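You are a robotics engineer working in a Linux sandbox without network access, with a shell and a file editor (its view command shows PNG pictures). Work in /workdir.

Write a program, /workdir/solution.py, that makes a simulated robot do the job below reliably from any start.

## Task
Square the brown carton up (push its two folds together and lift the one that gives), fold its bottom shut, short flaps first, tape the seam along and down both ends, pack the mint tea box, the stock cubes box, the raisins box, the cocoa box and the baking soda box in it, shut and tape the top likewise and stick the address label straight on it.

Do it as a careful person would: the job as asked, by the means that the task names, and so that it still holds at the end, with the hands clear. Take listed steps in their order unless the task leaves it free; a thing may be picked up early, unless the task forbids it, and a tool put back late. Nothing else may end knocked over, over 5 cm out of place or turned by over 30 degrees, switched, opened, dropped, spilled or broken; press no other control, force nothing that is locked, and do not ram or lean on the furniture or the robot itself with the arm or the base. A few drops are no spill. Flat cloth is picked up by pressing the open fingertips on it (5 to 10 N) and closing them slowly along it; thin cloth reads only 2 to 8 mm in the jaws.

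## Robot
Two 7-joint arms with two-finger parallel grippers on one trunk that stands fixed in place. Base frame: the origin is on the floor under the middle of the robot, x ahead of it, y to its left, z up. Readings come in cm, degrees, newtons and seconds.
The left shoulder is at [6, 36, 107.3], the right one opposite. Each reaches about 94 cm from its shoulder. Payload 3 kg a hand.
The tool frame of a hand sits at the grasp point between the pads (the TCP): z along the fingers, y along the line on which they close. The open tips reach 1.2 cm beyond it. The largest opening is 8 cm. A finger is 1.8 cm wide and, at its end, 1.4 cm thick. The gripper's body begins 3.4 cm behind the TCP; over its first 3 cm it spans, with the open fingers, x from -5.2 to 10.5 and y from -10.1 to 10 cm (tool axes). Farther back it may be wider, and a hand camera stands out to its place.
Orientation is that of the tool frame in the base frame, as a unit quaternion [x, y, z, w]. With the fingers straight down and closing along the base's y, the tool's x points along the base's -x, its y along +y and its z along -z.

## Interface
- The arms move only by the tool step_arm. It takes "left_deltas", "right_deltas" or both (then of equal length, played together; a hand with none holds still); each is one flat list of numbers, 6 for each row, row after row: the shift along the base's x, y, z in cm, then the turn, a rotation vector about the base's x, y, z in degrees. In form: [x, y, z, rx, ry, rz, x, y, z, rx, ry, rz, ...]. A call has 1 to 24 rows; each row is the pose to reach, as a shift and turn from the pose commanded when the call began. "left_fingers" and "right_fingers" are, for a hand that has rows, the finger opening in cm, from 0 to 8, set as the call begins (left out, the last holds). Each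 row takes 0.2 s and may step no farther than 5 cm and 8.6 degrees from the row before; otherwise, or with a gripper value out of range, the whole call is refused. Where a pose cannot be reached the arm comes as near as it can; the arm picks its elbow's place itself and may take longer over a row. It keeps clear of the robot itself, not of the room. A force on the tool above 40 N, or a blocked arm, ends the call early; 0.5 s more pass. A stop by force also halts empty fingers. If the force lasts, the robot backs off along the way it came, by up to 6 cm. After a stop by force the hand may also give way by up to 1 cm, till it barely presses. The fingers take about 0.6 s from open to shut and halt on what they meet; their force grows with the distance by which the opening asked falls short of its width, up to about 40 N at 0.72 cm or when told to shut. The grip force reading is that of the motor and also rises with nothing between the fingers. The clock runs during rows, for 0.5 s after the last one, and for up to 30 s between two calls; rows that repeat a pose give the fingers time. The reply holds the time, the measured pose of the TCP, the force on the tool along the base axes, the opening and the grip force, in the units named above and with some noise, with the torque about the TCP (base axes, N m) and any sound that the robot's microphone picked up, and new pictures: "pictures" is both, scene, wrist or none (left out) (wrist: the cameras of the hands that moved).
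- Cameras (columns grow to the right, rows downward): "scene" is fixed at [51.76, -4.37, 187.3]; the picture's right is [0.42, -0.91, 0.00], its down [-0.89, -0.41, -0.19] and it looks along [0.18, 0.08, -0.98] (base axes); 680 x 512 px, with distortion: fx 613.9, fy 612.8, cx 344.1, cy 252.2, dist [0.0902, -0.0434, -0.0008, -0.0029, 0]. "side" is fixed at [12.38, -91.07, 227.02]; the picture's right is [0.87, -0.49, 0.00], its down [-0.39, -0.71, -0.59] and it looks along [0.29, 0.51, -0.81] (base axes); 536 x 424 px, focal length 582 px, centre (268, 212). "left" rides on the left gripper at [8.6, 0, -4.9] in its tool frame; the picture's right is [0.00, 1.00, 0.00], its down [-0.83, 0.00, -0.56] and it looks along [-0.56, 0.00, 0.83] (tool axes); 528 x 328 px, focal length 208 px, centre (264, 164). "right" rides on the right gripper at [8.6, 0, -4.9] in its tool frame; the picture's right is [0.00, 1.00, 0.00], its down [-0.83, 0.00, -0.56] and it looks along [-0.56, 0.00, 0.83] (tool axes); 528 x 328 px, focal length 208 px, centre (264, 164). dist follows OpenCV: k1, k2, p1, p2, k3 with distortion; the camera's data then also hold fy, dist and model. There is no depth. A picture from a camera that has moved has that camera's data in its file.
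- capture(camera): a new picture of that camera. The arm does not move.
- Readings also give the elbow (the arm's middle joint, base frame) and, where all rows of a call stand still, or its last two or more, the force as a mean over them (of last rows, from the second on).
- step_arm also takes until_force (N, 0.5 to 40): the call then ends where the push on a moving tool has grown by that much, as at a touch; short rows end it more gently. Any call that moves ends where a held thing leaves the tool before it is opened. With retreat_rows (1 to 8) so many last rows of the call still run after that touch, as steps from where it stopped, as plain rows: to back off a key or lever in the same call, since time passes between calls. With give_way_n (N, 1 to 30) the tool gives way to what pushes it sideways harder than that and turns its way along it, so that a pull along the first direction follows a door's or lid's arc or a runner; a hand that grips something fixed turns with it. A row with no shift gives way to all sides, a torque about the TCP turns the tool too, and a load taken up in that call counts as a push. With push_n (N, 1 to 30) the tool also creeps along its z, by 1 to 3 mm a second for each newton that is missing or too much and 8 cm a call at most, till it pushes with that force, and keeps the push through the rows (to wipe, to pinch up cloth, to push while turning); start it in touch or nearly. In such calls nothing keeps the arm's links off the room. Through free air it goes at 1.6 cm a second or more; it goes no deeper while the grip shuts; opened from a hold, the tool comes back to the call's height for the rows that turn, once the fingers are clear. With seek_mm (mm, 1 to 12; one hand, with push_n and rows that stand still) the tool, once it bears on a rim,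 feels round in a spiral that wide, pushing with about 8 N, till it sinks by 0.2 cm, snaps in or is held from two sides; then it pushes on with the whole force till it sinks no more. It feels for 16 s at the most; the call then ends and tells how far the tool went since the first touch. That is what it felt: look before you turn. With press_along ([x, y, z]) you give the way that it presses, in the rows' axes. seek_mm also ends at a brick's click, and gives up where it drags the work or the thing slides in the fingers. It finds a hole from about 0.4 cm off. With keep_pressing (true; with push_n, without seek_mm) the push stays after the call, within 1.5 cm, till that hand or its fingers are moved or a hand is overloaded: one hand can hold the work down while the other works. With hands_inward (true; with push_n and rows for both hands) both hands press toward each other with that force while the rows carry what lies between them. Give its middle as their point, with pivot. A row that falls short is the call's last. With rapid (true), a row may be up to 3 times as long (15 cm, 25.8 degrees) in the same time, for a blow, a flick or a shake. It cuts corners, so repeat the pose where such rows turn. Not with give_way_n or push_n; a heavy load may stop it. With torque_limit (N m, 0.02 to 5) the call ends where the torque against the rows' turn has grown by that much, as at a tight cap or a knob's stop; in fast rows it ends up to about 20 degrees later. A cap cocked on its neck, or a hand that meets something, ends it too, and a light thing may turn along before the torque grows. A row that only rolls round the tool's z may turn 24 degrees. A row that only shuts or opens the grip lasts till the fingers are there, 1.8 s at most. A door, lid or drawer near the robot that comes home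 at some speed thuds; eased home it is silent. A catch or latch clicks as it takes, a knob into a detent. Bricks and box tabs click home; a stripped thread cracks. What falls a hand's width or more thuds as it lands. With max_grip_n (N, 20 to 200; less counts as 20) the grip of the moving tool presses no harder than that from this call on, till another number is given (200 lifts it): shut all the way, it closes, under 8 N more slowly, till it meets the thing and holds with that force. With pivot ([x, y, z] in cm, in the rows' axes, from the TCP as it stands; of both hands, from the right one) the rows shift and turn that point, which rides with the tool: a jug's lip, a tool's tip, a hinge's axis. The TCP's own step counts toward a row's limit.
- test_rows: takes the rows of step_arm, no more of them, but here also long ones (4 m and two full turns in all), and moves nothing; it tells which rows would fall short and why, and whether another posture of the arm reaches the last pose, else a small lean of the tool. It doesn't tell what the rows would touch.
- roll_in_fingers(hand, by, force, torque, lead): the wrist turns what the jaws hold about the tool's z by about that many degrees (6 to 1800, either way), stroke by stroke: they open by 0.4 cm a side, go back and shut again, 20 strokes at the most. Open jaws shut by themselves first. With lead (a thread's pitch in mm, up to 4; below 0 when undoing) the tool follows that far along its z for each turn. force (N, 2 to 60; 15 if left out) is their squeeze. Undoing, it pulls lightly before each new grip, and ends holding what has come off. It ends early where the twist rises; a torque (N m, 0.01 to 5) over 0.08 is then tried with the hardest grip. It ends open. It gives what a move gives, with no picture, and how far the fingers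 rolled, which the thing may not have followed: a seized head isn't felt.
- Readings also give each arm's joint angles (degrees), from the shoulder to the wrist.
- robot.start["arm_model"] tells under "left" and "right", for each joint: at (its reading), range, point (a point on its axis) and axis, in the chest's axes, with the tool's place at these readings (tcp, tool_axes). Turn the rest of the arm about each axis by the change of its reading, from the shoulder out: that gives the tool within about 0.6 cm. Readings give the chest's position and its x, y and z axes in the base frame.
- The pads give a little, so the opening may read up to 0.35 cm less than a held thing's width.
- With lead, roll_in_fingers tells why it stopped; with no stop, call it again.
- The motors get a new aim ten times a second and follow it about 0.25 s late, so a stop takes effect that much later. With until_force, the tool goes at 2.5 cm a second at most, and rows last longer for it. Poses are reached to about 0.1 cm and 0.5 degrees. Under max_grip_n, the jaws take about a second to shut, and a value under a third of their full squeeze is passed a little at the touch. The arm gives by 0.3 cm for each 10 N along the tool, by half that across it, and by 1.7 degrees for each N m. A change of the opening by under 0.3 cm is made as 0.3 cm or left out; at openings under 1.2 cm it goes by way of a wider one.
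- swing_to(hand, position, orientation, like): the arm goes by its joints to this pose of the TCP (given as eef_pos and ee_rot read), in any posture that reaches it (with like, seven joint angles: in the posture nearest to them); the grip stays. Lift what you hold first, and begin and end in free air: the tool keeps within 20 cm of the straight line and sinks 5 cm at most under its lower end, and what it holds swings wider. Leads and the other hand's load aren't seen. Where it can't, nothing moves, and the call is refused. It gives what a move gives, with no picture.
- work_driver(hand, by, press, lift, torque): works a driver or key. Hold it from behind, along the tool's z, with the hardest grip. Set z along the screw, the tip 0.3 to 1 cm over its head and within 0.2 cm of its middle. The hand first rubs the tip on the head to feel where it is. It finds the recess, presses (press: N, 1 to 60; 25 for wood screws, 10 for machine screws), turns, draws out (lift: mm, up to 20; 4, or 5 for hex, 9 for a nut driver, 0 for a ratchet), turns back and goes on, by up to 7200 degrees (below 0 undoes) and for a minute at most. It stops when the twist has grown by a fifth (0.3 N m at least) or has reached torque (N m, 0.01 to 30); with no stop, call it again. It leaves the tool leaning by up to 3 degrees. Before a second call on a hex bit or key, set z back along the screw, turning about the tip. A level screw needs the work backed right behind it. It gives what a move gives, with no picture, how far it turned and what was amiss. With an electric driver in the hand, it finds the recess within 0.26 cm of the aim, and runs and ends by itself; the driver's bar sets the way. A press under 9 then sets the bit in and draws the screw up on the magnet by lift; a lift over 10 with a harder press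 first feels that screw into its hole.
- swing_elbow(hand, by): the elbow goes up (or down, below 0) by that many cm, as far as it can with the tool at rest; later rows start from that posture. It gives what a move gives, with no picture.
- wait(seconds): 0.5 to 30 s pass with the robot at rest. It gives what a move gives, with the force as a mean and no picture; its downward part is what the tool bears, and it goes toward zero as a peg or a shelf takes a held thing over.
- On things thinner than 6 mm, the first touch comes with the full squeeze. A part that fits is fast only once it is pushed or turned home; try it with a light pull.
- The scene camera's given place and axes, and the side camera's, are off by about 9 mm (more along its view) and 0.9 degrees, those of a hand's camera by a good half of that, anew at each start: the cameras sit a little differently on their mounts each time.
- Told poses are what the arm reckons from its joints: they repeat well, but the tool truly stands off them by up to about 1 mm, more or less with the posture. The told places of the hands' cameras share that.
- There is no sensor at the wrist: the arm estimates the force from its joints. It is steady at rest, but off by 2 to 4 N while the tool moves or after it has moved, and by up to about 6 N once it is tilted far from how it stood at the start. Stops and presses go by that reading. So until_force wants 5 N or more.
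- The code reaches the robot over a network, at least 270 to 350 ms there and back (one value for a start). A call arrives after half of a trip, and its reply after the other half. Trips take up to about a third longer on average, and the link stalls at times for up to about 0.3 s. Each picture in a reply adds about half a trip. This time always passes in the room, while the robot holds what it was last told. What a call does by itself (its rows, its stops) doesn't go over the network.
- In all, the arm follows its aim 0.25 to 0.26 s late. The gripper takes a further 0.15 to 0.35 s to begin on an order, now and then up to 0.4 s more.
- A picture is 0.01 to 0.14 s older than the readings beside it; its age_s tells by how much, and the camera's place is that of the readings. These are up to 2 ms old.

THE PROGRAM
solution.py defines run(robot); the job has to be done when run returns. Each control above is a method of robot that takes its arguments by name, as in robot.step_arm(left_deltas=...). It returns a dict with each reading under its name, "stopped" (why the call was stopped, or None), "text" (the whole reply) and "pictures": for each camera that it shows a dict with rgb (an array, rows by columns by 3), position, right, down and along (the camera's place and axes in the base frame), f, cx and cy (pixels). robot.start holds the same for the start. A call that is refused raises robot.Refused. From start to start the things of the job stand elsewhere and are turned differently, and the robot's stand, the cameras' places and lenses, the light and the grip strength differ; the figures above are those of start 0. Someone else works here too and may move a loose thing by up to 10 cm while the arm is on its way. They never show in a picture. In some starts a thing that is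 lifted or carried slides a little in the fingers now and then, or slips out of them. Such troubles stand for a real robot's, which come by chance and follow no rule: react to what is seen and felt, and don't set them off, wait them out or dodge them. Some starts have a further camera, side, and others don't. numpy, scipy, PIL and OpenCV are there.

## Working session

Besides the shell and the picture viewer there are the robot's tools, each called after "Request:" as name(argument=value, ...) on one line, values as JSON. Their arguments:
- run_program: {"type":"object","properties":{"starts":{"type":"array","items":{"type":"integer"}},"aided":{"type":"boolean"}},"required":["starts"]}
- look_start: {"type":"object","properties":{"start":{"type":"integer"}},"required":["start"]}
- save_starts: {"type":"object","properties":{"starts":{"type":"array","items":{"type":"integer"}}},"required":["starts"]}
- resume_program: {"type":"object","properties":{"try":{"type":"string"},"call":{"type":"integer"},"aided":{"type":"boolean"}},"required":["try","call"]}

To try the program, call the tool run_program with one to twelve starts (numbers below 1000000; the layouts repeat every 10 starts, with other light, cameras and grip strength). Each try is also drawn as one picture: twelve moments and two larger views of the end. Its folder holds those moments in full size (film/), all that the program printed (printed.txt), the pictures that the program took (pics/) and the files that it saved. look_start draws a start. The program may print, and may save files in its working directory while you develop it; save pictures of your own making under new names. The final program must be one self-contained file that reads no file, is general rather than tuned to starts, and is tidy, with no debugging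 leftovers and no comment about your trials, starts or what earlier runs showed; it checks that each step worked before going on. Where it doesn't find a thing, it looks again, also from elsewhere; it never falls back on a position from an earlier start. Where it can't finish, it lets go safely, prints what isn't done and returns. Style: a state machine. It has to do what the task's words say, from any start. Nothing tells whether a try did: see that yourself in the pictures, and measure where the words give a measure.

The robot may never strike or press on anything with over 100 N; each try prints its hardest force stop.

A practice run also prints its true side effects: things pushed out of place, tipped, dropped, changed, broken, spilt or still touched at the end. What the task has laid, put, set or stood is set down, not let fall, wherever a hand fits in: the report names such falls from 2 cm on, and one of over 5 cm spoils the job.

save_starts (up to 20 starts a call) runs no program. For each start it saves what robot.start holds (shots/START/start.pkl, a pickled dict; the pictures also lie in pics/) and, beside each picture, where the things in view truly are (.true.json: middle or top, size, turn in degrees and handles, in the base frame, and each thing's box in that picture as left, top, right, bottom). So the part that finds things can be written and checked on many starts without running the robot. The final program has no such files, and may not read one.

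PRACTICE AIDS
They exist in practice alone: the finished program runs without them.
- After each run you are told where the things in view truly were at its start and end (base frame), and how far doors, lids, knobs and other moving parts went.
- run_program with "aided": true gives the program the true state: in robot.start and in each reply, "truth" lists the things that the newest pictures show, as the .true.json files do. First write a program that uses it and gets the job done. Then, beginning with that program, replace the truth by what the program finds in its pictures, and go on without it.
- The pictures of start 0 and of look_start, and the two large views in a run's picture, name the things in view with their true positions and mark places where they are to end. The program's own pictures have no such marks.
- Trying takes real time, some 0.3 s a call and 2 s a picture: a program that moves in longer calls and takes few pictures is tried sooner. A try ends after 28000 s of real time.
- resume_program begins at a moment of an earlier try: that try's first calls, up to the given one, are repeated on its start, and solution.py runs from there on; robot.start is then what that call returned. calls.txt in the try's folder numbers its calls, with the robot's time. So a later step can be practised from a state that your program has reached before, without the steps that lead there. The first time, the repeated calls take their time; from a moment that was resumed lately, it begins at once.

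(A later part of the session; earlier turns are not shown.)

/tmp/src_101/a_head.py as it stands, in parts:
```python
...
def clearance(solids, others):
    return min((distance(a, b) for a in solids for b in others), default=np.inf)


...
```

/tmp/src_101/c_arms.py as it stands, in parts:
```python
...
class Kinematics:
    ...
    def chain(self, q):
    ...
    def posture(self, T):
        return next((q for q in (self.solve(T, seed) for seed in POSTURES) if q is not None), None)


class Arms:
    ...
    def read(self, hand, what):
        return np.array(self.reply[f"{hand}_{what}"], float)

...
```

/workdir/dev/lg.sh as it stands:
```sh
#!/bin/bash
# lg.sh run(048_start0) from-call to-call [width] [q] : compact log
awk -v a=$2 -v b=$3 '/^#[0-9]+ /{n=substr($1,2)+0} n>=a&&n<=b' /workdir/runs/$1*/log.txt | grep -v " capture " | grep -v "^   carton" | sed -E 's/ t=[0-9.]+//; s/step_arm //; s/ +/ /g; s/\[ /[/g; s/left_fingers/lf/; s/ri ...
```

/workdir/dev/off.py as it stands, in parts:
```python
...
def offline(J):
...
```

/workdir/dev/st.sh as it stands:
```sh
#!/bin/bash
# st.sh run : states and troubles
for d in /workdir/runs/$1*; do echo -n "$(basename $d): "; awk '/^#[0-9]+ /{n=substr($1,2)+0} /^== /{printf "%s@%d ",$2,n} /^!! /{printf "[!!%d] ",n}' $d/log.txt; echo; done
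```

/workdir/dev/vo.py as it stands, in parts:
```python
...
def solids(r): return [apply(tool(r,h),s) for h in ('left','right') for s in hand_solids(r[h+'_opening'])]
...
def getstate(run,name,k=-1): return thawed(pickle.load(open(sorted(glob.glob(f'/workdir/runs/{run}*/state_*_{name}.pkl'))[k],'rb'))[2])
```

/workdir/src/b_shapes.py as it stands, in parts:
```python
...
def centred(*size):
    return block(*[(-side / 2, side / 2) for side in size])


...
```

```bash
cd /workdir; cat src/b_shapes.py; cat src/a_head.py
```

```text
# ------------------------------------------------------------------------------------------------------------ shapes
# A shape is a list of convex parts, each given by its corners and its tint.

TABLE = 74.0
LONG, WIDE, HIGH, FLAP, CARD = 22.0, 15.0, 10.1, 7.6, 0.35
LONG_HINGE, SHORT_HINGE = HIGH / 2, HIGH / 2 - 0.3
TOP = LONG_HINGE + CARD / 2
BOTTOM_UP, UPRIGHT = TABLE + LONG_HINGE + FLAP, TABLE + TOP
BOXES = {"mint tea": (7.0, 5.5, 4.0), "stock cubes": (7.2, 4.8, 2.6), "raisins": (6.8, 4.6, 3.2),
         "cocoa": (7.0, 5.0, 4.0), "baking soda": (6.6, 4.6, 3.0)}
HUES = {"mint tea": 134, "stock cubes": 49, "raisins": -77, "cocoa": 17, "baking soda": -138,
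        "card": 35, "roll": 28, "handle": 139}
GAINS = {"mint tea": 3, "raisins": 3, "baking soda": 1.4, "handle": 3}
GUN_HEIGHT, ROLL, ROLL_RADIUS = 76.9, np.array([13.0, 2.6, 0]), 5.45
ROLLER, ROLLER_RADIUS = np.array([23.5, -3.3, 0]), 1.25
BUTT, BUTT_TO_NOSE = np.array([-3.6, 0, 0]), 28.2
LABEL_HEIGHT, LABEL_LONG, LABEL_WIDE = 81.5, 11.4, 7.6
LYING = axes(-X, -Y)
TIP, FINGER = 1.25, 1.45


class Thing:
    """Something on the table. Its numbers begin with x, y and yaw; turns are the yaws to try when it is searched for."""
    turns = range(-45, 46, 5)

    def __init__(self, name, numbers, height):
        self.name, self.numbers, self.height = name, np.array(numbers, float), height
        self.spread = np.array([2.0, 2.0, 8.0])

    def pose(self, numbers=None):
        return level(*(self.numbers if numbers is None else numbers)[:3], self.height)

    def guesses(self):
        return [self.numbers]

    def shape(self, numbers=None):
        numbers = self.numbers if numbers is None else numbers
        return placed(self.pose(numbers), self.parts(numbers))

    def solids(self, numbers=None):
        return solids_of(self.shape(numbers))


class Carton(Thing):
    """x runs along the seam and z through the tube. After the yaw come the angle at a corner and those of the four
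    flaps at the z end: long, short, long, short from -y on. Without a height it lies on a long wall."""

    def __init__(self, numbers, height=None):
        super().__init__("carton", numbers, height)
        self.spread = np.array([3.0, 3.0, 5.0, 0.1, 0.1, 0.1, 0.1, 0.1])

    def pose(self, numbers=None):
        x, y, yaw, corner = (self.numbers if numbers is None else numbers)[:4]
        if self.height:
            return level(x, y, yaw, self.height)
        return pose((x, y, TABLE + CARD + WIDE / 2 * sin(corner)), turn(Z, yaw) @ LYING)

    def parts(self, numbers):
        side = WIDE * np.array([cos(numbers[3]), sin(numbers[3]), 0])
        corners = np.array([0 * X, LONG * X, LONG * X + side, side]) - (LONG * X + side) / 2
        parts = []
        for k, (length, hinge) in enumerate(2 * [(LONG, LONG_HINGE), (WIDE, SHORT_HINGE)]):
            along = unit(corners[(k + 1) % 4] - corners[k])
            inward = np.cross(Z, along)
            middle = corners[k] + along * length / 2 - inward * CARD / 2
            parts.append(middle + centred(length, CARD, 2 * hinge) @ [along, inward, Z])
            for up, angle in ((Z, numbers[4 + k]), (-Z, 90 if self.height == UPRIGHT else 0)):
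                frame = [along, inward * cos(angle) - up * sin(angle), up * cos(angle) + inward * sin(angle)]
                parts.append(middle + up * hinge + (centred(length - 0.6, CARD, FLAP) + Z * FLAP / 2) @ frame)
        return [(part, "card") for part in parts]


class Box(Thing):
    turns = range(0, 180, 12)

    def __init__(self, name, numbers):
        self.size = np.array(BOXES[name])
        super().__init__(name, numbers, TABLE + self.size[2] / 2)

    def parts(self, _):
        return [(centred(*self.size), self.name)]


class Gun(Thing):
    """The tape gun round the middle of its handle, x toward the roller. It lies on the plate at its -z side."""
    HEAD = [block((17, 24.8), (-4.6, 2), (-2.9, 2.9)), block((5.5, 17), (-1.5, 4.3), (-2.9, -2.6))]

    def __init__(self, numbers):
        super().__init__("tape gun", numbers, GUN_HEIGHT)

    def parts(self, _=None):
        rim = [ROLL + ROLL_RADIUS * np.array([cos(a), sin(a), 0]) + z * Z for a in range(0, 360, 12) for z in (-2.4, 2.4)]
        handle = [np.vstack([block(long, (-1.1, 1.1), (-1, 1)), block(long, (-0.45, 0.45), (-1.6, 1.6))]) for long in ((-5.3, -3), (-3, 6.9))]
        butt = block((-5.9,), (-0.45, 0.45), (-1, 1))
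        return [(np.array(rim), "roll"), (np.vstack([handle[0], butt]), "handle"), (handle[1], "handle")]

    def solids(self, numbers=None):
        return super().solids(numbers) + [apply(self.pose(numbers), solid) for solid in self.HEAD]


class Fallen:
    """A thing in any attitude: after the yaw come its pitch, its roll and how far it is off the table."""
    ATTITUDES = ()

    def guesses(self):
        return [[*self.numbers[:3], *attitude] for attitude in self.ATTITUDES]

    def pose(self, numbers=None):
        x, y, yaw, pitch, roll, lift = self.numbers if numbers is None else numbers
        R = turn(Z, yaw) @ turn(Y, pitch) @ turn(X, roll)
        return pose((x, y, TABLE + lift - (self.corners @ R[2]).min()), R)


class FallenGun(Fallen, Gun):
    ATTITUDES = list(itertools.product((-15, 0, 20, 45), range(0, 360, 45), [0]))
    turns = range(0, 360, 10)

    def __init__(self, gun):
        super().__init__([*gun.numbers[:2], wrap(gun.numbers[2]), 0, 0, 0])
        self.spread = np.array([2.0, 2.0, 8.0, 10.0, 20.0, 1.0])
        self.corners = np.vstack(solids_of(self.parts()) + self.HEAD)


class FallenBox(Fallen, Box):
    ATTITUDES = [(0, 0, 0), (0, 90, 0), (90, 0, 0), (0, 0, 3.5), (0, 40, 0), (0, -40, 0), (35, 0, 0), (-35, 0, 0)]

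    def __init__(self, box):
        super().__init__(box.name, [*box.numbers[:3], 0, 0, 0])
        self.spread = np.array([2.0, 2.0, 8.0, 5.0, 5.0, 0.5])
        self.corners = centred(*self.size)


class Label(Thing):
    """The label on its feeder, x along it and away from the end that stands out."""

    def __init__(self, numbers, height=LABEL_HEIGHT):
        super().__init__("label", numbers, height)

    def parts(self, _=None):
        return [(block((-LABEL_LONG / 2, LABEL_LONG / 2), (-LABEL_WIDE / 2, LABEL_WIDE / 2), (0,)), "white")]

    def solids(self, numbers=None):
        return [apply(self.pose(numbers), block((-3.3, 8.5), (-6, 6), (-7.5, 0)))]


def placed(T, shape):
    return [(apply(T, corners), tint) for corners, tint in shape]


def centred(*size):
    return block(*[(-side / 2, side / 2) for side in size])


def hand_solids(opening):
    """The fingers, the body, the block on its back, the camera and the wrist, in the tool frame."""
    fingers = [np.vstack([block((-0.95, 0.95), (s * opening / 2, s * (opening / 2 + FINGER)), (TIP,)),
                          block((-1.1, 1.1), (s * opening / 2, s * (opening / 2 + 2.7)), (-3.4,))]) for s in (-1, 1)]
    body = np.vstack([block((-2.0, 2.0), (-10.2, 10.2), (-3.4,)), block((-3.0, 3.0), (-10.2, 10.2), (-11.0,))])
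    return fingers + [body, block((-5.2, -2.6), (-1.7, 1.7), (-4.5, -8.3)),
                      block((7.9, 10.7), (-1.5, 1.5), (-4.8, -8.2)), block((-5, 5), (-5, 5), (-12, -26))]


def solids_of(shape):
    return [corners for corners, _ in shape]


def hand_at(opening, *poses):
    """The room that a hand takes up at a pose, or on a straight way through several."""
    return [np.vstack([apply(T, solid) for T in poses]) for solid in hand_solids(opening)]


def tip_on(R, point, normal, opening=0.0, finger=0):
    """The pose at which the fingertips, or the one on this side of the tool's y, touch a plane at a point."""
    facing = np.clip(5 * R.T @ normal, -1, 1)
    middle, half = (finger * (opening + FINGER) / 2, FINGER / 2) if finger else (0, opening / 2 + FINGER)
    return pose(point - R @ [-0.95 * facing[0], middle - half * facing[1], TIP], R)

"""Makes up a carton, packs it, tapes it and labels it with a two-armed robot.

Lengths are in cm, angles in degrees and forces in N; poses are 4 x 4 matrices in the base frame.
The file holds, in this order: geometry, the shapes of the things, the arms, vision, and the job as a state machine.
"""
import collections
import dataclasses
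import itertools
import re

import cv2
import numpy as np
from scipy.optimize import nnls
from scipy.spatial.transform import Rotation

# ---------------------------------------------------------------------------------------------------------- geometry

X, Y, Z = np.eye(3)


def unit(v):
    return np.asarray(v, float) / np.linalg.norm(v)


def turn(axis, degrees):
    return cv2.Rodrigues(unit(axis) * np.radians(degrees))[0]


def rotvec(R):
    return np.degrees(Rotation.from_matrix(R).as_rotvec())


def axes(z, x):
    """The rotation with this z axis and with its x axis as near to x as can be."""
    z = unit(z)
    x = unit(x - np.dot(x, z) * z)
    return np.column_stack([x, np.cross(z, x), z])


def pose(p=(0, 0, 0), R=np.eye(3)):
    T = np.eye(4)
    T[:3, :3], T[:3, 3] = R, p
    return T


def level(x, y, yaw, z):
    return pose((x, y, z), turn(Z, yaw))


def yaw_of(T):
    return np.degrees(np.arctan2(T[1, 0], T[0, 0]))


def apply(T, points):
    return np.asarray(points, float) @ T[:3, :3].T + T[:3, 3]


def shifted(T, by):
    return pose(T[:3, 3] + by, T[:3, :3])


def gap(A, B):
    """The distance and the angle between two poses."""
    return np.linalg.norm(B[:3, 3] - A[:3, 3]), np.linalg.norm(rotvec(B[:3, :3] @ A[:3, :3].T))


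def blend(A, B, share):
    swing = cv2.Rodrigues(np.radians(share * rotvec(B[:3, :3] @ A[:3, :3].T)))[0]
    return pose(A[:3, 3] + share * (B[:3, 3] - A[:3, 3]), swing @ A[:3, :3])


def sin(degrees):
    return np.sin(np.radians(degrees))


def cos(degrees):
    return np.cos(np.radians(degrees))


def wrap(angle, period=360):
    return (angle + period / 2) % period - period / 2


def block(xs, ys, zs):
    return np.array(list(itertools.product(xs, ys, zs)), float)


def distance(a, b):
    """The distance between two convex solids, each given by its corners; 0 where they overlap."""
    middle, weight = a.mean(axis=0), 300.0
    sums = weight * np.repeat(np.eye(2), [len(a), len(b)], axis=1)
    return nnls(np.vstack([np.vstack([a - middle, middle - b]).T, sums]), [0, 0, 0, weight, weight], maxiter=2000)[1]


def clearance(solids, others):
    return min((distance(a, b) for a in solids for b in others), default=np.inf)


DOWN = axes(-Z, -X)
```

```bash
cd /workdir; for s in 50 52 55 56 57; do dev/st.sh 101_start$s | tr ' ' '\n' | grep -B2 -A2 '!!' | tr '\n' ' '; echo; done; dev/st.sh 101_start59 | tr ' ' '\n' | grep -B2 -A2 '!!' | tr '\n' ' '
```

```text
pack@245 pack@257 [!!263] recover@263 find_box@266 pack@277 [!!283] recover@283 [!!285] recover@285 find_box@287 -- pack@324 pack@346 [!!354] recover@354 [!!356] recover@356 find_box@360 -- take_gun@423 start_tape@447 [!!456] recover@456 find_gun@467 
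pack@237 pack@253 [!!258] recover@258 find_box@261 
pack@201 pack@217 [!!222] recover@222 find_box@225 
spread_flaps@183 pack@202 [!!207] recover@207 find_box@209 -- pack@234 pack@250 [!!259] recover@259 find_box@261 
pack@197 pack@218 [!!222] recover@222 find_box@224 -- pack@240 pack@256 [!!263] recover@263 [!!265] recover@265 find_box@267 
return_gun@380 check_tape@391 [!!401] recover@401 take_gun@406 -- end_tape@447 return_gun@457 [!!460] recover@460 find_gun@470 -- return_gun@484 check_tape@494 [!!505] recover@505 take_gun@510 -- return_gun@561 check_tape@572 [!!584] recover@584 take_gun@589 -- return_gun@640 check_tape@651 [!!663] recover@663 take_gun@668 -- return_gun@719 check_tape@730 [!!742] recover@742 take_gun@747 -- return_gun@806 check_tape@817 [!!829] recover@829 take_gun@834 
```

```bash
cd /workdir; dev/lg.sh 101_start50 257 263 330 q; echo; dev/lg.sh 101_start52 253 258 330 q; echo; dev/lg.sh 101_start55 217 222 330 q; echo; dev/lg.sh 101_start56 202 207 330 q; echo; dev/lg.sh 101_start57 218 222 330 q
```

```text
#257 |l p=[78.2 29.7 81.0] F=[0.6 1.8 -0.9] q=[12, 54, -18, 78, 50, 61, 61] 
== pack
#258 lf=6.6 |l p=[77.0 28.1 95.7] F=[1.9 0.8 -0.4] q=[10, 29, -6, 99, 25, 39, -61] 
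#259 lf=6.6 |l p=[75.7 26.7 85.3] F=[1.5 0.5 -0.5] q=[6, 37, 0, 110, -17, 8, -158] 
 fit raisins 1 views [78.2 26.7 0.0] -> [78.3 26.6 -0.2] 1.00
#261 |l p=[75.8 26.6 80.3] F=[2.6 1.5 0.1] q=[8, 43, -2, 107, -18, 4, -156] 
#262 until_force=10 |l p=[75.8 26.6 77.3] F=[3.1 2.1 1.4] q=[8, 47, -3, 105, -19, 2, -154] 
#263 lf=0.0 |l p=[75.7 26.6 77.3] F=[3.1 2.2 1.5] q=[8, 47, -3, 105, -19, 2, -154] 
!! the raisins is not in the fingers
== recover

#253 |l p=[67.8 -1.7 91.0] F=[1.6 1.0 -1.6] q=[46, 41, -24, 88, 51, 56, 77] 
== pack
#254 lf=6.6 |l p=[67.0 32.6 85.3] F=[1.0 -0.1 0.3] q=[23, 42, -30, 95, 39, 74, 23] 
 fit raisins 1 views [65.2 30.7 46.2] -> [65.1 30.9 44.3] 1.00
#256 |l p=[67.0 32.7 80.3] F=[0.2 -0.3 0.4] q=[21, 47, -28, 93, 40, 71, 20] 
#257 until_force=10 |l p=[67.0 32.7 77.3] F=[1.0 1.8 -0.1] q=[20, 50, -26, 92, 41, 69, 19] 
#258 lf=0.0 |l p=[67.0 32.8 77.3] F=[0.2 1.0 -0.4] q=[20, 50, -26, 92, 41, 69, 19] 
!! the raisins is not in the fingers
== recover

#217 |l p=[63.7 -1.3 92.4] F=[0.6 -0.3 -2.2] q=[49, 42, -14, 79, -13, 73, -56] 
== pack
#218 lf=6.8 |l p=[54.1 32.3 84.8] F=[0.1 -1.2 1.4] q=[40, 17, -30, 138, -32, 34, -57] 
 fit stock cubes 1 views [54.4 34.6 84.7] -> [54.2 34.9 85.7] 0.92
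#220 |l p=[53.9 32.7 79.7] F=[-1.6 0.0 0.6] q=[38, 25, -28, 136, -31, 28, -54] 
#221 until_force=10 |l p=[54.0 32.6 76.7] F=[-1.1 -1.3 0.5] q=[37, 30, -27, 135, -31, 24, -53] 
#222 lf=0.0 |l p=[54.0 32.6 76.7] F=[-1.0 -1.1 0.4] q=[37, 30, -27, 135, -31, 24, -53] 
!! the stock cubes is not in the fingers
== recover

#202 |r p=[36.0 -34.0 105.9] F=[-0.1 0.7 0.2] q=[14, -47, -10, 161, -8, 66, 11] 
== pack
#203 lf=7.5 |l p=[80.8 39.0 86.2] F=[-1.0 1.6 1.0] q=[15, 53, -17, 72, -14, 59, -79] 
 fit mint tea 1 views [80.8 41.4 90.0] -> [80.7 41.6 89.7] 1.00
#205 |l p=[80.7 39.1 81.2] F=[-0.7 0.4 1.4] q=[14, 58, -17, 71, -14, 55, -77] 
#206 until_force=10 |l p=[80.7 39.1 78.2] F=[-1.4 1.0 1.5] q=[14, 61, -16, 70, -14, 54, -76] 
#207 lf=0.0 |l p=[80.7 39.1 78.1] F=[-1.3 1.0 1.5] q=[14, 61, -16, 70, -14, 54, -76] 
!! the mint tea is not in the fingers
== recover

#218 |l p=[67.9 -2.1 92.5] F=[0.1 1.1 -0.2] q=[45, 50, -12, 66, -15, 77, -61] 
== pack
#219 lf=0.0 |l p=[93.2 28.3 86.1] F=[-1.1 1.4 0.7] q=[2, 69, 7, 50, -14, 34, -168] 
 fit stock cubes 1 views [93.0 28.3 91.5] -> [92.5 29.1 89.3] 0.92
#221 until_force=6 |l p=[93.0 28.4 76.6] F=[-1.3 1.8 0.5] q=[3, 86, 7, 31, -14, 35, -169] 
#222 until_force=6 |l p=[93.0 28.4 76.6] F=[-1.3 1.8 0.5] q=[3, 86, 7, 31, -14, 35, -169] left hand OOR: row 1 (row 1: the arm is stretched; short by 0.5 cm and 0.0 degrees)
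!! a move ended early: out of reach
== recover
```

```bash
cd /workdir; for p in "50 263" "52 258" "55 222" "56 207"; do set -- $p; grep -A1 "^#$2 " runs/101_start$1/log.txt | cut -c1-400;  grep "^#$(($2+1)) " runs/101_start$1/log.txt | cut -c1-400; done; cat dev/build.py
```

```text
#263 step_arm left_fingers=0.0 t=603.9 |l n=4 p=[75.7 26.6 77.3] F=[3.1 2.2 1.5] M=[-0.16, 0.37, -0.17] o=0.0 q=[8, 47, -3, 105, -19, 2, -154] 
!! the raisins is not in the fingers
#264 step_arm left_fingers=6.6 t=606.2 |l n=4 p=[75.7 26.6 77.3] F=[3.1 2.3 1.4] M=[-0.16, 0.37, -0.17] o=6.64 q=[8, 47, -3, 105, -19, 2, -154] 
#258 step_arm left_fingers=0.0 t=567.8 |l n=4 p=[67.  32.8 77.3] F=[ 0.2  1.  -0.4] M=[-0.07, 0.03, 0.32] o=0.0 q=[20, 50, -26, 92, 41, 69, 19] 
!! the raisins is not in the fingers
#259 step_arm left_fingers=6.6 t=569.9 |l n=4 p=[67.  32.8 77.3] F=[ 0.2  1.  -0.4] M=[-0.07, 0.04, 0.32] o=6.56 q=[20, 50, -26, 92, 41, 69, 19] 
#222 step_arm left_fingers=0.0 t=501.8 |l n=4 p=[54.  32.6 76.7] F=[-1.  -1.1  0.4] M=[-0.15, -0.35, 0.12] o=0.0 q=[37, 30, -27, 135, -31, 24, -53] 
!! the stock cubes is not in the fingers
#223 step_arm left_fingers=6.8 t=504.0 |l n=4 p=[54.  32.6 76.7] F=[-0.9 -1.2  0.4] M=[-0.16, -0.36, 0.14] o=6.78 q=[37, 30, -27, 135, -31, 24, -53] 
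#207 step_arm left_fingers=0.0 t=472.3 |l n=4 p=[80.7 39.1 78.1] F=[-1.3  1.   1.5] M=[-0.27, -0.07, 0.27] o=0.0 q=[14, 61, -16, 70, -14, 54, -76] 
!! the mint tea is not in the fingers
#208 step_arm left_fingers=7.5 t=474.6 |l n=4 p=[80.7 39.1 78.1] F=[-1.3  1.   1.5] M=[-0.27, -0.07, 0.27] o=7.46 q=[14, 61, -16, 70, -14, 54, -76] 
#!/usr/bin/env python3
"""build.py [final] | [resume=run:call] [stop=a,b] [start=name] [patch=code] [quiet]"""
import sys,glob,re,base64,zlib,py_compile
src=''.join(open(f).read() for f in sorted(glob.glob('/workdir/src/[a-z]_*.py')))
o=dict(a.split('=',1) if '=' in a else (a,1) for a in sys.argv[1:])
if o.get('patch','').startswith('@'): o['patch']=open(o['patch'][1:]).read()
if 'final' not in o:
    states=re.findall(r'    def (\w+)\(self\):',src[src.index('    # States'):src.index('    # The machine')])
    res=''
    if 'resume' in o:
        run,call=o['resume'].split(':')
        f=sorted(glob.glob(f'/workdir/runs/{run}*/state_{int(call):03d}_*.pkl') if call.isdigit() else glob.glob(f'/workdir/runs/{run}*/state_*_{call}.pkl'))[-1]
        print(f); res=base64.b64encode(zlib.compress(open(f,'rb').read())).decode()
    import pickle; src+=f"\nMODEL={pickle.load(open('/workdir/shots/1/start.pkl','rb'))['arm_model']!r}"
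    src+=f"\nSTATES_={states!r}\nRESUME={res!r}\nSTOP={o.get('stop','').split(',')!r}\nSTART={o.get('start')!r}\nPATCH={o.get('patch','')!r}\nVERBOSE={'quiet' not in o}\n"+open('/workdir/dev/hook.py').read()
open('/workdir/solution.py','w').write(src); py_compile.compile('/workdir/solution.py',doraise=True)
```

```bash
cd /workdir; dev/lg.sh 101_start59 447 462 260 q; sed -n 1,200p dev/hook.py | head -80
```

```text
#447 |r p=[57.4 -0.1 103.5] F=[5.8 5.8 8.4] q=[3, 17, 18, 125, 107, 71, 35] heard: rip, rip, rip
== end_tape
#448 |r p=[34.5 2.1 89.8] F=[3.5 5.6 -0.9] q=[12, 18, 22, 154, 127, 79, -76] 
#449 |l p=[68.9 -2.7 85.9] F=[-3.3 1.0 8.1] q=[12, 46, 18, 88, 32, 41, -97] 
 fit carton 2 views [64.9 -2.2 -7.6 92.1 90.0 90.0 90.0 90.0] -> [64.7 -2.4 -8.3 92.1 90.0 90.0 90.0 90.0] 0.96
 fit ? 1 views [0 0 0 0 0] -> [0.6 -0.6 5.0 0.1 -0.7] 0.90
#453 |r p=[35.7 2.7 85.9] F=[-5.7 7.2 0.6] q=[12, 29, 19, 147, 119, 80, -78] 
#455 |r p=[45.4 1.6 96.5] F=[-1.9 7.9 -0.9] q=[4, 17, 21, 141, 116, 78, -16] heard: snap
#456 |r p=[42.8 2.0 96.6] F=[5.5 6.8 -1.7] q=[5, 14, 22, 145, 118, 79, -19] 
#457 |l p=[71.8 18.6 94.1] F=[-2.8 -0.1 -1.1] q=[-6, 33, 16, 95, 32, 57, -109] 
== return_gun
#458 |r p=[72.8 -31.3 85.1] F=[0.7 1.3 -4.0] q=[6, 39, -3, 94, 2, 52, 1] 
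#459 |r p=[72.8 -31.3 78.3] F=[-0.7 1.5 -3.7] q=[6, 46, -2, 93, 3, 46, 1] 
#460 until_force=7 |r p=[72.7 -31.3 76.0] F=[0.0 1.2 -1.5] q=[6, 48, -2, 93, 3, 43, 1] stops so far: 1, the hardest at 40 N ; stopped in row 15 (right hand): the force on the tool passed its limit at 40 N (the readings are from after the stop); 
!! a move ended early: stopped in row 15 (right hand): the force on the tool passed its limit at 40 N (the readings are from after the stop); 
== recover
#461 |l p=[36.0 34.0 105.9] F=[1.5 -1.3 0.0] q=[-12, -48, 15, 161, 12, 67, -7] stops so far: 1, the hardest at 40 N
#462 |r p=[72.8 -31.3 78.4] F=[0.6 0.7 -4.5] q=[6, 46, -3, 93, 3, 45, 2] stops so far: 1, the hardest at 40 N

# ---- development only
import sys, pickle, base64, time, traceback, zlib
np.set_printoptions(precision=1, suppress=True, linewidth=200)
class Proxy:
    def __init__(self, robot, calls=0):
        self.r, self.calls, self.start, self.Refused, self.truth = robot, calls, robot.start, robot.Refused, {}
        self.log = open("log.txt", "w")
    def __getattr__(self, name):
        f = getattr(self.r, name)
        def g(**kw):
            try: out = f(**kw)
            except self.Refused as e:
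                self.calls += 1; self.log.write(f"#{self.calls} {name} REFUSED {e}\n"); self.calls -= 1
                if "broke the call" in str(e): raise Halt
                raise
            self.calls += 1
            for t in out.get("truth", []) or []: self.truth[t["name"]] = t
            s = f"#{self.calls} {name} " + " ".join(f"{k}={v}" for k, v in kw.items() if "deltas" not in k and k not in ("position", "orientation", "like"))
            if name != "capture":
                s += f" t={out['clock']}"
                for h in HANDS:
                    if h + "_deltas" in kw or kw.get("hand") == h or name == "wait":
                        s += f" |{h[0]} n={len(kw.get(h + '_deltas', [])) // 6} p={np.array(out[h+'_eef_pos'])} F={np.array(out[h+'_wrist_force'])} M={np.round(out[h+'_moment'],2).tolist()} o={out[h+'_opening']} q={np.round(out[h+'_joint angles']).astype(int).tolist()}"
                s += " " + " ; ".join(l[:200] for l in out["text"].split("\n") if l and not l.startswith(("clock", "left_", "right_", "chest", "left joints", "right joints")))
            self.log.write(s + "\n"); self.log.flush()
            return out
        return g
_view = Job.view
def view(self, camera):
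    P = self.arms.robot
    picture = P.capture(camera=camera)["pictures"][camera]
    solids = self.arms.solids(forearms=camera == "scene")
    pickle.dump(dict(picture=picture, camera=camera, solids=solids, lens=self.lenses[camera].copy(), truth=dict(P.truth), job=frozen(self)), open(f"view_{P.calls:03d}.pkl", "wb"))
    return View(picture, self.lenses[camera], solids)
Job.view = view
_fit = fit
def fit(shape, guess, spread, views, *a, **k):
    out = _fit(shape, guess, spread, views, *a, **k)
    if PROXY: PROXY.log.write(f"    fit {getattr(getattr(shape, '__self__', None), 'name', '?')} {len(views)} views {np.array(guess)} -> {out[0]} {out[1]:.2f}\n")
    return out
def frozen(o):
    if isinstance(o, (Job, Thing, Arms, Kinematics)):
        return ("obj", type(o).__name__, {k: frozen(v) for k, v in o.__dict__.items() if k not in ("robot", "reply")})
    if callable(o): return None
    if isinstance(o, Held): return ("held2", o.thing.name, (o.grasp, o.width, o.opening))
    if isinstance(o, list): return [frozen(v) for v in o]
    if isinstance(o, dict): return {k: frozen(v) for k, v in o.items()}
    return o
def thawed(o):
    if isinstance(o, tuple) and len(o) == 3 and isinstance(o[0], str) and o[0] == "obj":
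        t = object.__new__(globals()[o[1]]); t.__dict__.update({k: thawed(v) for k, v in o[2].items()}); return t
    if isinstance(o, list): return [thawed(v) for v in o]
    if isinstance(o, dict): return {k: thawed(v) for k, v in o.items()}
    return o
PROXY = None
class Halt(BaseException): pass
def watch(name):
    method = getattr(Job, name)
    def state(self):
        P = self.arms.robot
        pickle.dump((name, P.calls, frozen(self)), open(f"state_{P.calls:03d}_{name}.pkl", "wb"))
        if name in STOP and P.calls > FIRST: raise Halt
        P.log.write(f"== {name}\n"); t0 = time.process_time()
        try:
            return method(self)
        except Trouble as e:
            P.log.write(f"!! {e}\n"); raise
        finally:
            flaps = {"".join(w[0] for w in n.split()[2:]): round(t["now"]) for n, t in P.truth.items() if "now" in t and "carton" in n}
            P.log.write(f"   carton {self.carton.numbers} {flaps} cpu {time.process_time() - t0:.1f}\n")
    state.__name__, state.__doc__ = name, method.__doc__
    setattr(Job, name, state)
for _name in STATES_: watch(_name)
def run(robot):
    global PROXY, FIRST
    if RESUME:
        name, FIRST, job = pickle.loads(zlib.decompress(base64.b64decode(RESUME)))
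        PROXY = Proxy(robot, FIRST); job = thawed(job)
        job.arms.robot, job.arms.reply = PROXY, robot.start
```

```bash
cd /workdir; dev/st.sh 101_start53 | cut -c1-900; grep -n "forearm" runs/101_start53/log.txt | cut -c1-100 | head -3; cat dev/off.py
```

```text
101_start53: survey@0 make_room@14 make_room@24 slide_flat@24 make_room@34 slide_flat@34 square_up@34 stand_up@51 fold_short_flaps@70 fold_long_flaps@80 [!!84] recover@84 fold_long_flaps@89 take_gun@100 start_tape@116 tape_seam@131 end_tape@141 return_gun@151 check_tape@162 turn_over@172 spread_flaps@191 pack@215 pack@230 pack@246 pack@259 pack@276 pack@292 fold_short_flaps@313 fold_long_flaps@323 [!!326] recover@326 fold_short_flaps@332 fold_long_flaps@342 [!!345] recover@345 fold_short_flaps@350 fold_long_flaps@360 [!!363] recover@363 fold_short_flaps@368 fold_long_flaps@378 [!!381] recover@381 fold_short_flaps@387 fold_long_flaps@397 [!!400] recover@400 fold_short_flaps@405 fold_long_flaps@415 [!!418] recover@418 fold_short_flaps@423 fold_long_flaps@433 [!!436] 
393:#250 step_arm  t=576.1 |l n=3 p=[88.  25.9 79.4] F=[ 0.7 -0.6 -0.9] M=[0.0, 0.07, -0.05] o=7.94 
394:#251 step_arm until_force=10 t=578.2 |l n=5 p=[88.  25.9 76.3] F=[-0.2 -1.6 -1.5] M=[0.12, 0.15,
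395:#252 step_arm left_fingers=0.0 t=580.3 |l n=4 p=[88.  26.  76.3] F=[ 0.  -1.6 -1.7] M=[0.14, 0.1
# offline job from a saved state: job=offline(run,name,k)
exec(open('/workdir/dev/vo.py').read())
class Stop(Exception): pass
def offline(J):
    class R: start=pickle.load(open('/workdir/shots/0/start.pkl','rb'))
    f=Job(R); J.arms=f.arms; J.held={}
    def say(name,stop=False):
        def g(*a,**k):
            print(' ',name,*[({h:np.reshape(T,(-1,4,4))[-1,:3,2:].T.round(1).tolist() for h,T in x.items()} if isinstance(x,dict) else (x[:3,2:].T.round(1).tolist() if isinstance(x,np.ndarray) and x.shape==(4,4) else x if isinstance(x,str) else '')) for x in a])
            if stop: raise Stop
        return g
    J.park=lambda *a:None; J.travel=say('travel'); J.drag=say('drag'); J.grip_gun=say('grip'); J.set_down=say('set_down')
    J.arms.move=say('move'); J.let_go=J.arms.shift=lambda *a,**k:None
    return J
```

```bash
cd /workdir; dev/lg.sh 101_start53 246 259 330 q | grep -v "fit "; grep -h "^   carton" runs/101_start53/log.txt | sed -n 17,26p; dev/lg.sh 101_start53 323 326 330 q
```

```text
#246 |l p=[61.6 5.5 91.0] F=[0.3 2.2 -1.7] q=[60, 30, -39, 111, 59, 53, 69] 
== pack
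#247 lf=8.0 |l p=[77.1 17.6 96.6] F=[1.4 -1.2 0.3] q=[38, 32, -27, 101, 36, 29, -81] 
#248 lf=8.0 |l p=[87.8 25.9 84.5] F=[0.8 -1.0 1.1] q=[17, 57, -12, 82, 5, 2, -169] 
#250 |l p=[88.0 25.9 79.4] F=[0.7 -0.6 -0.9] q=[16, 64, -11, 78, 4, 0, -168] the left forearm leant on something, up to 5 N
#251 until_force=10 |l p=[88.0 25.9 76.3] F=[-0.2 -1.6 -1.5] q=[15, 68, -11, 74, 3, -1, -167] the left forearm leant on something, up to 16 N
#252 lf=0.0 |l p=[88.0 26.0 76.3] F=[0.0 -1.6 -1.7] q=[15, 68, -11, 74, 3, -1, -167] the left forearm leant on something, up to 6 N
#253 |l p=[88.0 25.9 81.2] F=[-0.9 -0.1 -1.9] q=[16, 61, -11, 79, 2, 1, -167] the left forearm leant on something, up to 6 N
#254 |l p=[86.5 29.4 81.1] F=[0.2 -0.9 -1.2] q=[12, 58, -6, 79, 56, 10, -95] 
#255 |l p=[85.2 32.9 81.3] F=[-0.3 -0.7 -1.8] q=[12, 56, -14, 80, 75, 30, 16] 
#256 |l p=[84.4 34.7 79.4] F=[1.2 0.2 -2.3] q=[9, 58, -15, 78, 78, 38, 77] 
#257 until_force=7 |l p=[84.4 34.7 76.3] F=[0.3 0.9 -1.8] q=[9, 62, -15, 75, 80, 38, 75] stopped in row 19 TOUCH
#258 lf=8.0 |l p=[84.4 34.7 76.3] F=[0.6 0.4 -1.8] q=[9, 62, -15, 75, 80, 38, 75] 
#259 |l p=[82.2 37.0 80.1] F=[2.0 -0.6 -2.0] q=[8, 54, -16, 84, 80, 39, 72] 
== pack
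   carton [61.2  5.9 -8.1 87.8 90.  90.  90.  90. ] {'lbf': 92, 'fbf': 90, 'bbf': 90, 'bw': 93, 'lw': 87, 'btf': 1, 'rbf': 93, 'rw': 87, 'ltf': 0, 'ftf': 1, 'rtf': 0} cpu 0.6
   carton [61.7  5.8 -7.7 88.1 90.  90.  90.  90. ] {'lbf': 92, 'fbf': 90, 'bbf': 90, 'bw': 93, 'lw': 87, 'btf': 1, 'rbf': 93, 'rw': 87, 'ltf': 0, 'ftf': 1, 'rtf': 0} cpu 2.1
   carton [61.8  5.8 -7.6 92.6  1.3  1.1  0.7  0.8] {'lbf': 90, 'fbf': 90, 'bbf': 90, 'bw': 93, 'lw': 87, 'btf': 0, 'rbf': 91, 'rw': 87, 'ltf': 0, 'ftf': 1, 'rtf': 0} cpu 0.4
   carton [ 61.6   5.7  -6.3  92.6 -47.3 -19.1 -47.6 -18.4] {'lbf': 90, 'fbf': 90, 'bbf': 90, 'bw': 93, 'lw': 87, 'btf': -47, 'rbf': 91, 'rw': 87, 'ltf': -18, 'ftf': -48, 'rtf': -21} cpu 1.7
   carton [ 61.6   5.7  -6.2  92.4 -47.  -19.3 -46.9 -18. ] {'lbf': 90, 'fbf': 90, 'bbf': 90, 'bw': 93, 'lw': 87, 'btf': -47, 'rbf': 90, 'rw': 87, 'ltf': -18, 'ftf': -48, 'rtf': -21} cpu 0.5
   carton [ 61.7   5.9  -5.9  92.4 -46.6 -19.4 -46.7 -18. ] {'lbf': 90, 'fbf': 90, 'bbf': 90, 'bw': 93, 'lw': 87, 'btf': -47, 'rbf': 90, 'rw': 87, 'ltf': -18, 'ftf': -48, 'rtf': -21} cpu 0.5
   carton [ 61.7   5.9  -5.9  92.4 -46.6 -19.4 -46.7 -18. ] {'lbf': 90, 'fbf': 90, 'bbf': 90, 'bw': 93, 'lw': 87, 'btf': -47, 'rbf': 90, 'rw': 87, 'ltf': -18, 'ftf': -75, 'rtf': -21} cpu 1.0
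   carton [ 61.    4.6  -5.8  92.4 -47.3 -19.9 -46.8 -17.4] {'lbf': 90, 'fbf': 90, 'bbf': 90, 'bw': 93, 'lw': 87, 'btf': -47, 'rbf': 90, 'rw': 87, 'ltf': -18, 'ftf': -75, 'rtf': -21} cpu 0.8
   carton [ 61.    5.1  -5.2  92.3 -56.3 -19.8 -57.7 -17.4] {'lbf': 90, 'fbf': 90, 'bbf': 90, 'bw': 93, 'lw': 87, 'btf': -47, 'rbf': 90, 'rw': 87, 'ltf': -18, 'ftf': -75, 'rtf': -21} cpu 0.7
   carton [ 61.2   5.3  -4.6  92.5 -47.5 -19.8 -74.4 -17.6] {'lbf': 90, 'fbf': 90, 'bbf': 90, 'bw': 93, 'lw': 87, 'btf': -47, 'rbf': 90, 'rw': 87, 'ltf': -18, 'ftf': -75, 'rtf': -21} cpu 1.3
 fit carton 3 views [61.2 5.3 -4.6 92.5 -47.5 95.0 -74.4 95.0] -> [61.4 5.2 -3.4 92.7 -47.3 95.2 -74.6 95.2] 0.93
== fold_long_flaps
#324 rf=6.0 lf=6.0 |l p=[62.5 24.0 89.1] F=[0.5 0.7 -1.2] q=[14, 22, -10, 119, 52, 52, -127] |r p=[60.2 -13.6 89.2] F=[-0.3 -0.6 1.8] q=[-7, 22, 26, 125, 49, 33, -112] 
 fit carton 1 views [61.4 5.2 -3.4 92.7 -47.3 95.2 -74.6 95.2] -> [61.4 5.2 -3.4 92.7 -47.3 95.2 -74.6 95.2] 0.95
#326 |l p=[62.6 24.0 82.8] F=[0.9 -0.1 -1.4] q=[14, 30, -9, 117, 57, 49, -133] |r p=[60.3 -13.6 83.0] F=[-0.7 0.3 1.3] q=[-7, 30, 26, 123, 50, 26, -117] stops so far: 1, the hardest at 40 N ; stopped in row 5 (right hand): the force on the tool passed its limit at 40 N (the readings are from after the stop); 
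!! a move ended early: stopped in row 5 (right hand): the force on the tool passed its limit at 40 N (the readings are from after the stop); 
== recover
```

```bash
cd /workdir; ls runs/101_start53/ | head -5; ls runs/101_start53/film; ls runs/101_start53/view_24* runs/101_start53/view_25*; cat dev/sh.py
```

```text
calls.txt
film
film.png
log.txt
pics
00_0s.png
01_106s.png
02_231s.png
03_453s.png
04_580s.png
05_732s.png
06_814s.png
07_863s.png
08_910s.png
09_972s.png
10_1019s.png
11_1063s.png
runs/101_start53/view_240.pkl
runs/101_start53/view_249.pkl
exec(open('/workdir/dev/vo.py').read())
run=sys.argv[1]; ns=sorted(int(f[-7:-4]) for f in glob.glob(f'/workdir/runs/{run}*/view_*.pkl'))
a=sys.argv[2]
ns=[n for n in ns if int(a.split('-')[0])<=n<=int(a.split('-')[1])] if '-' in a else [int(n) for n in a.split(',')]
k=float(sys.argv[3]) if len(sys.argv)>3 else 0.75
vs=[getview(run,n) for n in ns]; print([(n,v.cam) for n,v in zip(ns,vs)])
sheet([cv2.resize(np.clip(v.rgb if v.cam!='scene' else v.rgb[90:418,80:608],0,255).astype(np.uint8),None,fx=k,fy=k,interpolation=cv2.INTER_AREA if k<1 else cv2.INTER_CUBIC) for v in vs],cols=int(sys.argv[4]) if len(sys.argv)>4 else 3)ls: cannot access 'runs/101_start53/view_25*': No such file or directory
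```

View /workdir/runs/101_start53/film/04_580s.png

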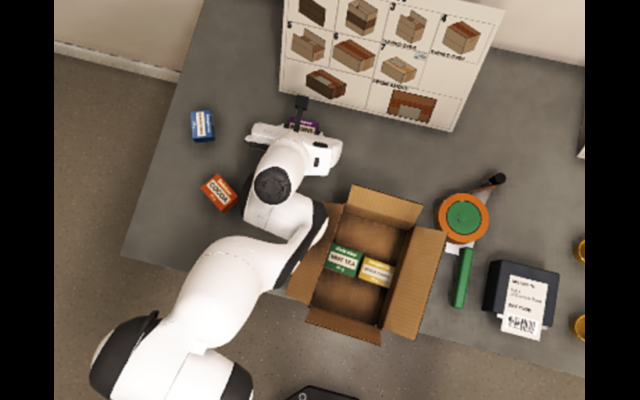

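```bash
cd /workdir; cat dev/vo.py | head -40; cat > dev/t52.py <<'E'
exec(open('/workdir/dev/off.py').read())
J=offline(getstate('101_start53','pack',2))
print(J.carton.numbers,[ (b.name,b.numbers) for b in J.boxes])
arm=J.arms.kinematics['left']
q=np.array([15, 68, -11, 74, 3, -1, -167.])
T,joints,dirs=arm.chain(np.radians(q))
print(T.round(2)); print(joints.round(1)); print(dirs.round(2))
qq=arm.posture(T); print(qq)
_,j2,d2=arm.chain(np.radians(qq)); print(j2.round(1))
def fore(q,size=10):
    _,joints,directions=arm.chain(np.radians(q))
    bulge = joints[5] - 7.5 * directions[5]
    return np.vstack([centred(size,size,size) + point for point in (joints[3], joints[5], bulge)])
for q_ in (q,qq,[17, 57, -12, 82, 5, 2, -169],[16, 64, -11, 78, 4, 0, -168]):
    print(q_, [round(clearance([fore(q_,s)],J.carton.solids()),1) for s in (0.1,8,10,12,14)])
E
python3 dev/t52.py
```

```text
import pickle,glob,json,sys,time
from PIL import Image
for f in sorted(glob.glob('/workdir/src/[a-e]_*.py')): exec(compile(open(f).read(),f,'exec'))
np.set_printoptions(precision=2, suppress=True, linewidth=200)
def save(im,f='/workdir/v/a.png'): Image.fromarray(np.clip(np.asarray(im),0,255).astype(np.uint8)).save(f)
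def tool(r,h): return pose(r[h+'_eef_pos'],Rotation.from_quat(r[h+'_ee_rot']).as_matrix())
def solids(r): return [apply(tool(r,h),s) for h in ('left','right') for s in hand_solids(r[h+'_opening'])]
def views_of(run,lens,pat='*'):
    out=[]
    for f in sorted(glob.glob(f'/workdir/runs/{run}/snap_{pat}.pkl')):
        s=pickle.load(open(f,'rb')); cam=list(s['pictures'])[0]
        if cam=='side': continue
        v=View(s['pictures'][cam],lens[cam],solids(s['reading'])); v.cam=cam; v.truth={t['name']:t for t in s.get('truth',[])}; out.append(v)
    return out
def draw(v,shape,k=1.5,reach=4,crop=False):
    im=cv2.resize(np.clip(v.rgb*(0.6+0.4*v.open_pixels()[...,None]),0,255).astype(np.uint8),None,fx=k,fy=k,interpolation=cv2.INTER_CUBIC)
    pts,edge,clear=v.edges(shape,reach)
    at=v.project(along_edges(np.vstack([c for c,_ in shape]),pts))
    for a,e,c in zip(at,edge,clear):
        d=np.linalg.norm(a-e)
        cv2.circle(im,tuple(int(x*16) for x in a*k-0.5),20,(0,255,0) if c and d<1.5 else (255,0,0),-1,cv2.LINE_AA,4)
        if c and d>0.7: cv2.line(im,tuple(int(x*16) for x in a*k-0.5),tuple(int(x*16) for x in (a+(e-a)*4)*k-0.5),(0,255,255),1,cv2.LINE_AA,4)
    if crop and len(at):
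        lo=np.maximum(at.min(0)*k-25,0).astype(int); hi=(at.max(0)*k+25).astype(int); im=im[lo[1]:hi[1],lo[0]:hi[0]]
    return im
def sheet(ims,cols=3,f='/workdir/v/a.png'):
    h=max(i.shape[0] for i in ims); w=max(i.shape[1] for i in ims)
    M=np.zeros((-(-len(ims)//cols)*h,cols*w,3),np.uint8)
    for k,i in enumerate(ims): M[k//cols*h:k//cols*h+i.shape[0],k%cols*w:k%cols*w+i.shape[1]]=i
    save(M,f)
def newlens(): return {c:np.zeros(7) for c in ('scene','left','right')}
def thawed(o):
    if isinstance(o, tuple) and len(o) == 3 and isinstance(o[0], str) and o[0] == "obj":
        t = object.__new__(globals()[o[1]]); t.__dict__.update({k: thawed(v) for k, v in o[2].items()}); return t
    if isinstance(o, list): return [thawed(v) for v in o]
    if isinstance(o, dict): return {k: thawed(v) for k, v in o.items()}
    return o
def getview(run,n):
    d=pickle.load(open(glob.glob(f'/workdir/runs/{run}*/view_{n:03d}.pkl')[0],'rb'))
    v=View(d['picture'],d['lens'],d['solids']); v.truth=d['truth']; v.job=thawed(d['job']); v.cam=d['camera']; return v
[ 61.67   5.94  -5.91  92.37 -46.61 -19.37 -46.69 -17.97] [('raisins', array([88.63, 25.97, 91.76])), ('cocoa', array([69.57, 39.66, 53.61])), ('baking soda', array([83.83, 48.4 , 21.61]))]
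[[ 0.76  0.03  0.65 88.23]
 [ 0.02 -1.    0.02 26.32]
 [ 0.65  0.   -0.76 76.84]
 [ 0.    0.    0.    1.  ]]
[[  6.   36.  107.3]
 [  6.   36.  107.3]
 [ 34.3  28.4 119.1]
 [ 37.6  29.1 111.6]
 [ 68.2  27.8  87. ]
 [ 68.2  27.8  87. ]
 [ 81.7  26.2  84.4]]
[[ 0.    0.   -1.  ]
 [ 0.26  0.97  0.  ]
 [-0.9   0.24 -0.37]
 [ 0.19  0.97  0.18]
 [-0.64 -0.02  0.77]
 [ 0.15  0.98  0.14]
 [-0.65 -0.02  0.76]]
[   0.92   68.05    2.64   68.5   -53.72    4.99 -125.32]
[[  6.   36.  107.3]
 [  6.   36.  107.3]
 [ 35.3  35.5 119.1]
 [ 38.4  35.1 111.4]
 [ 70.7  33.1  89.3]
 [ 70.7  33.1  89.3]
 [ 81.7  26.2  84.4]]
[  15.   68.  -11.   74.    3.   -1. -167.] [2.3, 0.0, 0.0, 0.0, 0.0]
[   0.92   68.05    2.64   68.5   -53.72    4.99 -125.32] [10.1, 5.3, 4.2, 3.1, 2.0]
[17, 57, -12, 82, 5, 2, -169] [4.4, 0.3, 0.0, 0.0, 0.0]
[16, 64, -11, 78, 4, 0, -168] [1.0, 0.0, 0.0, 0.0, 0.0]
```

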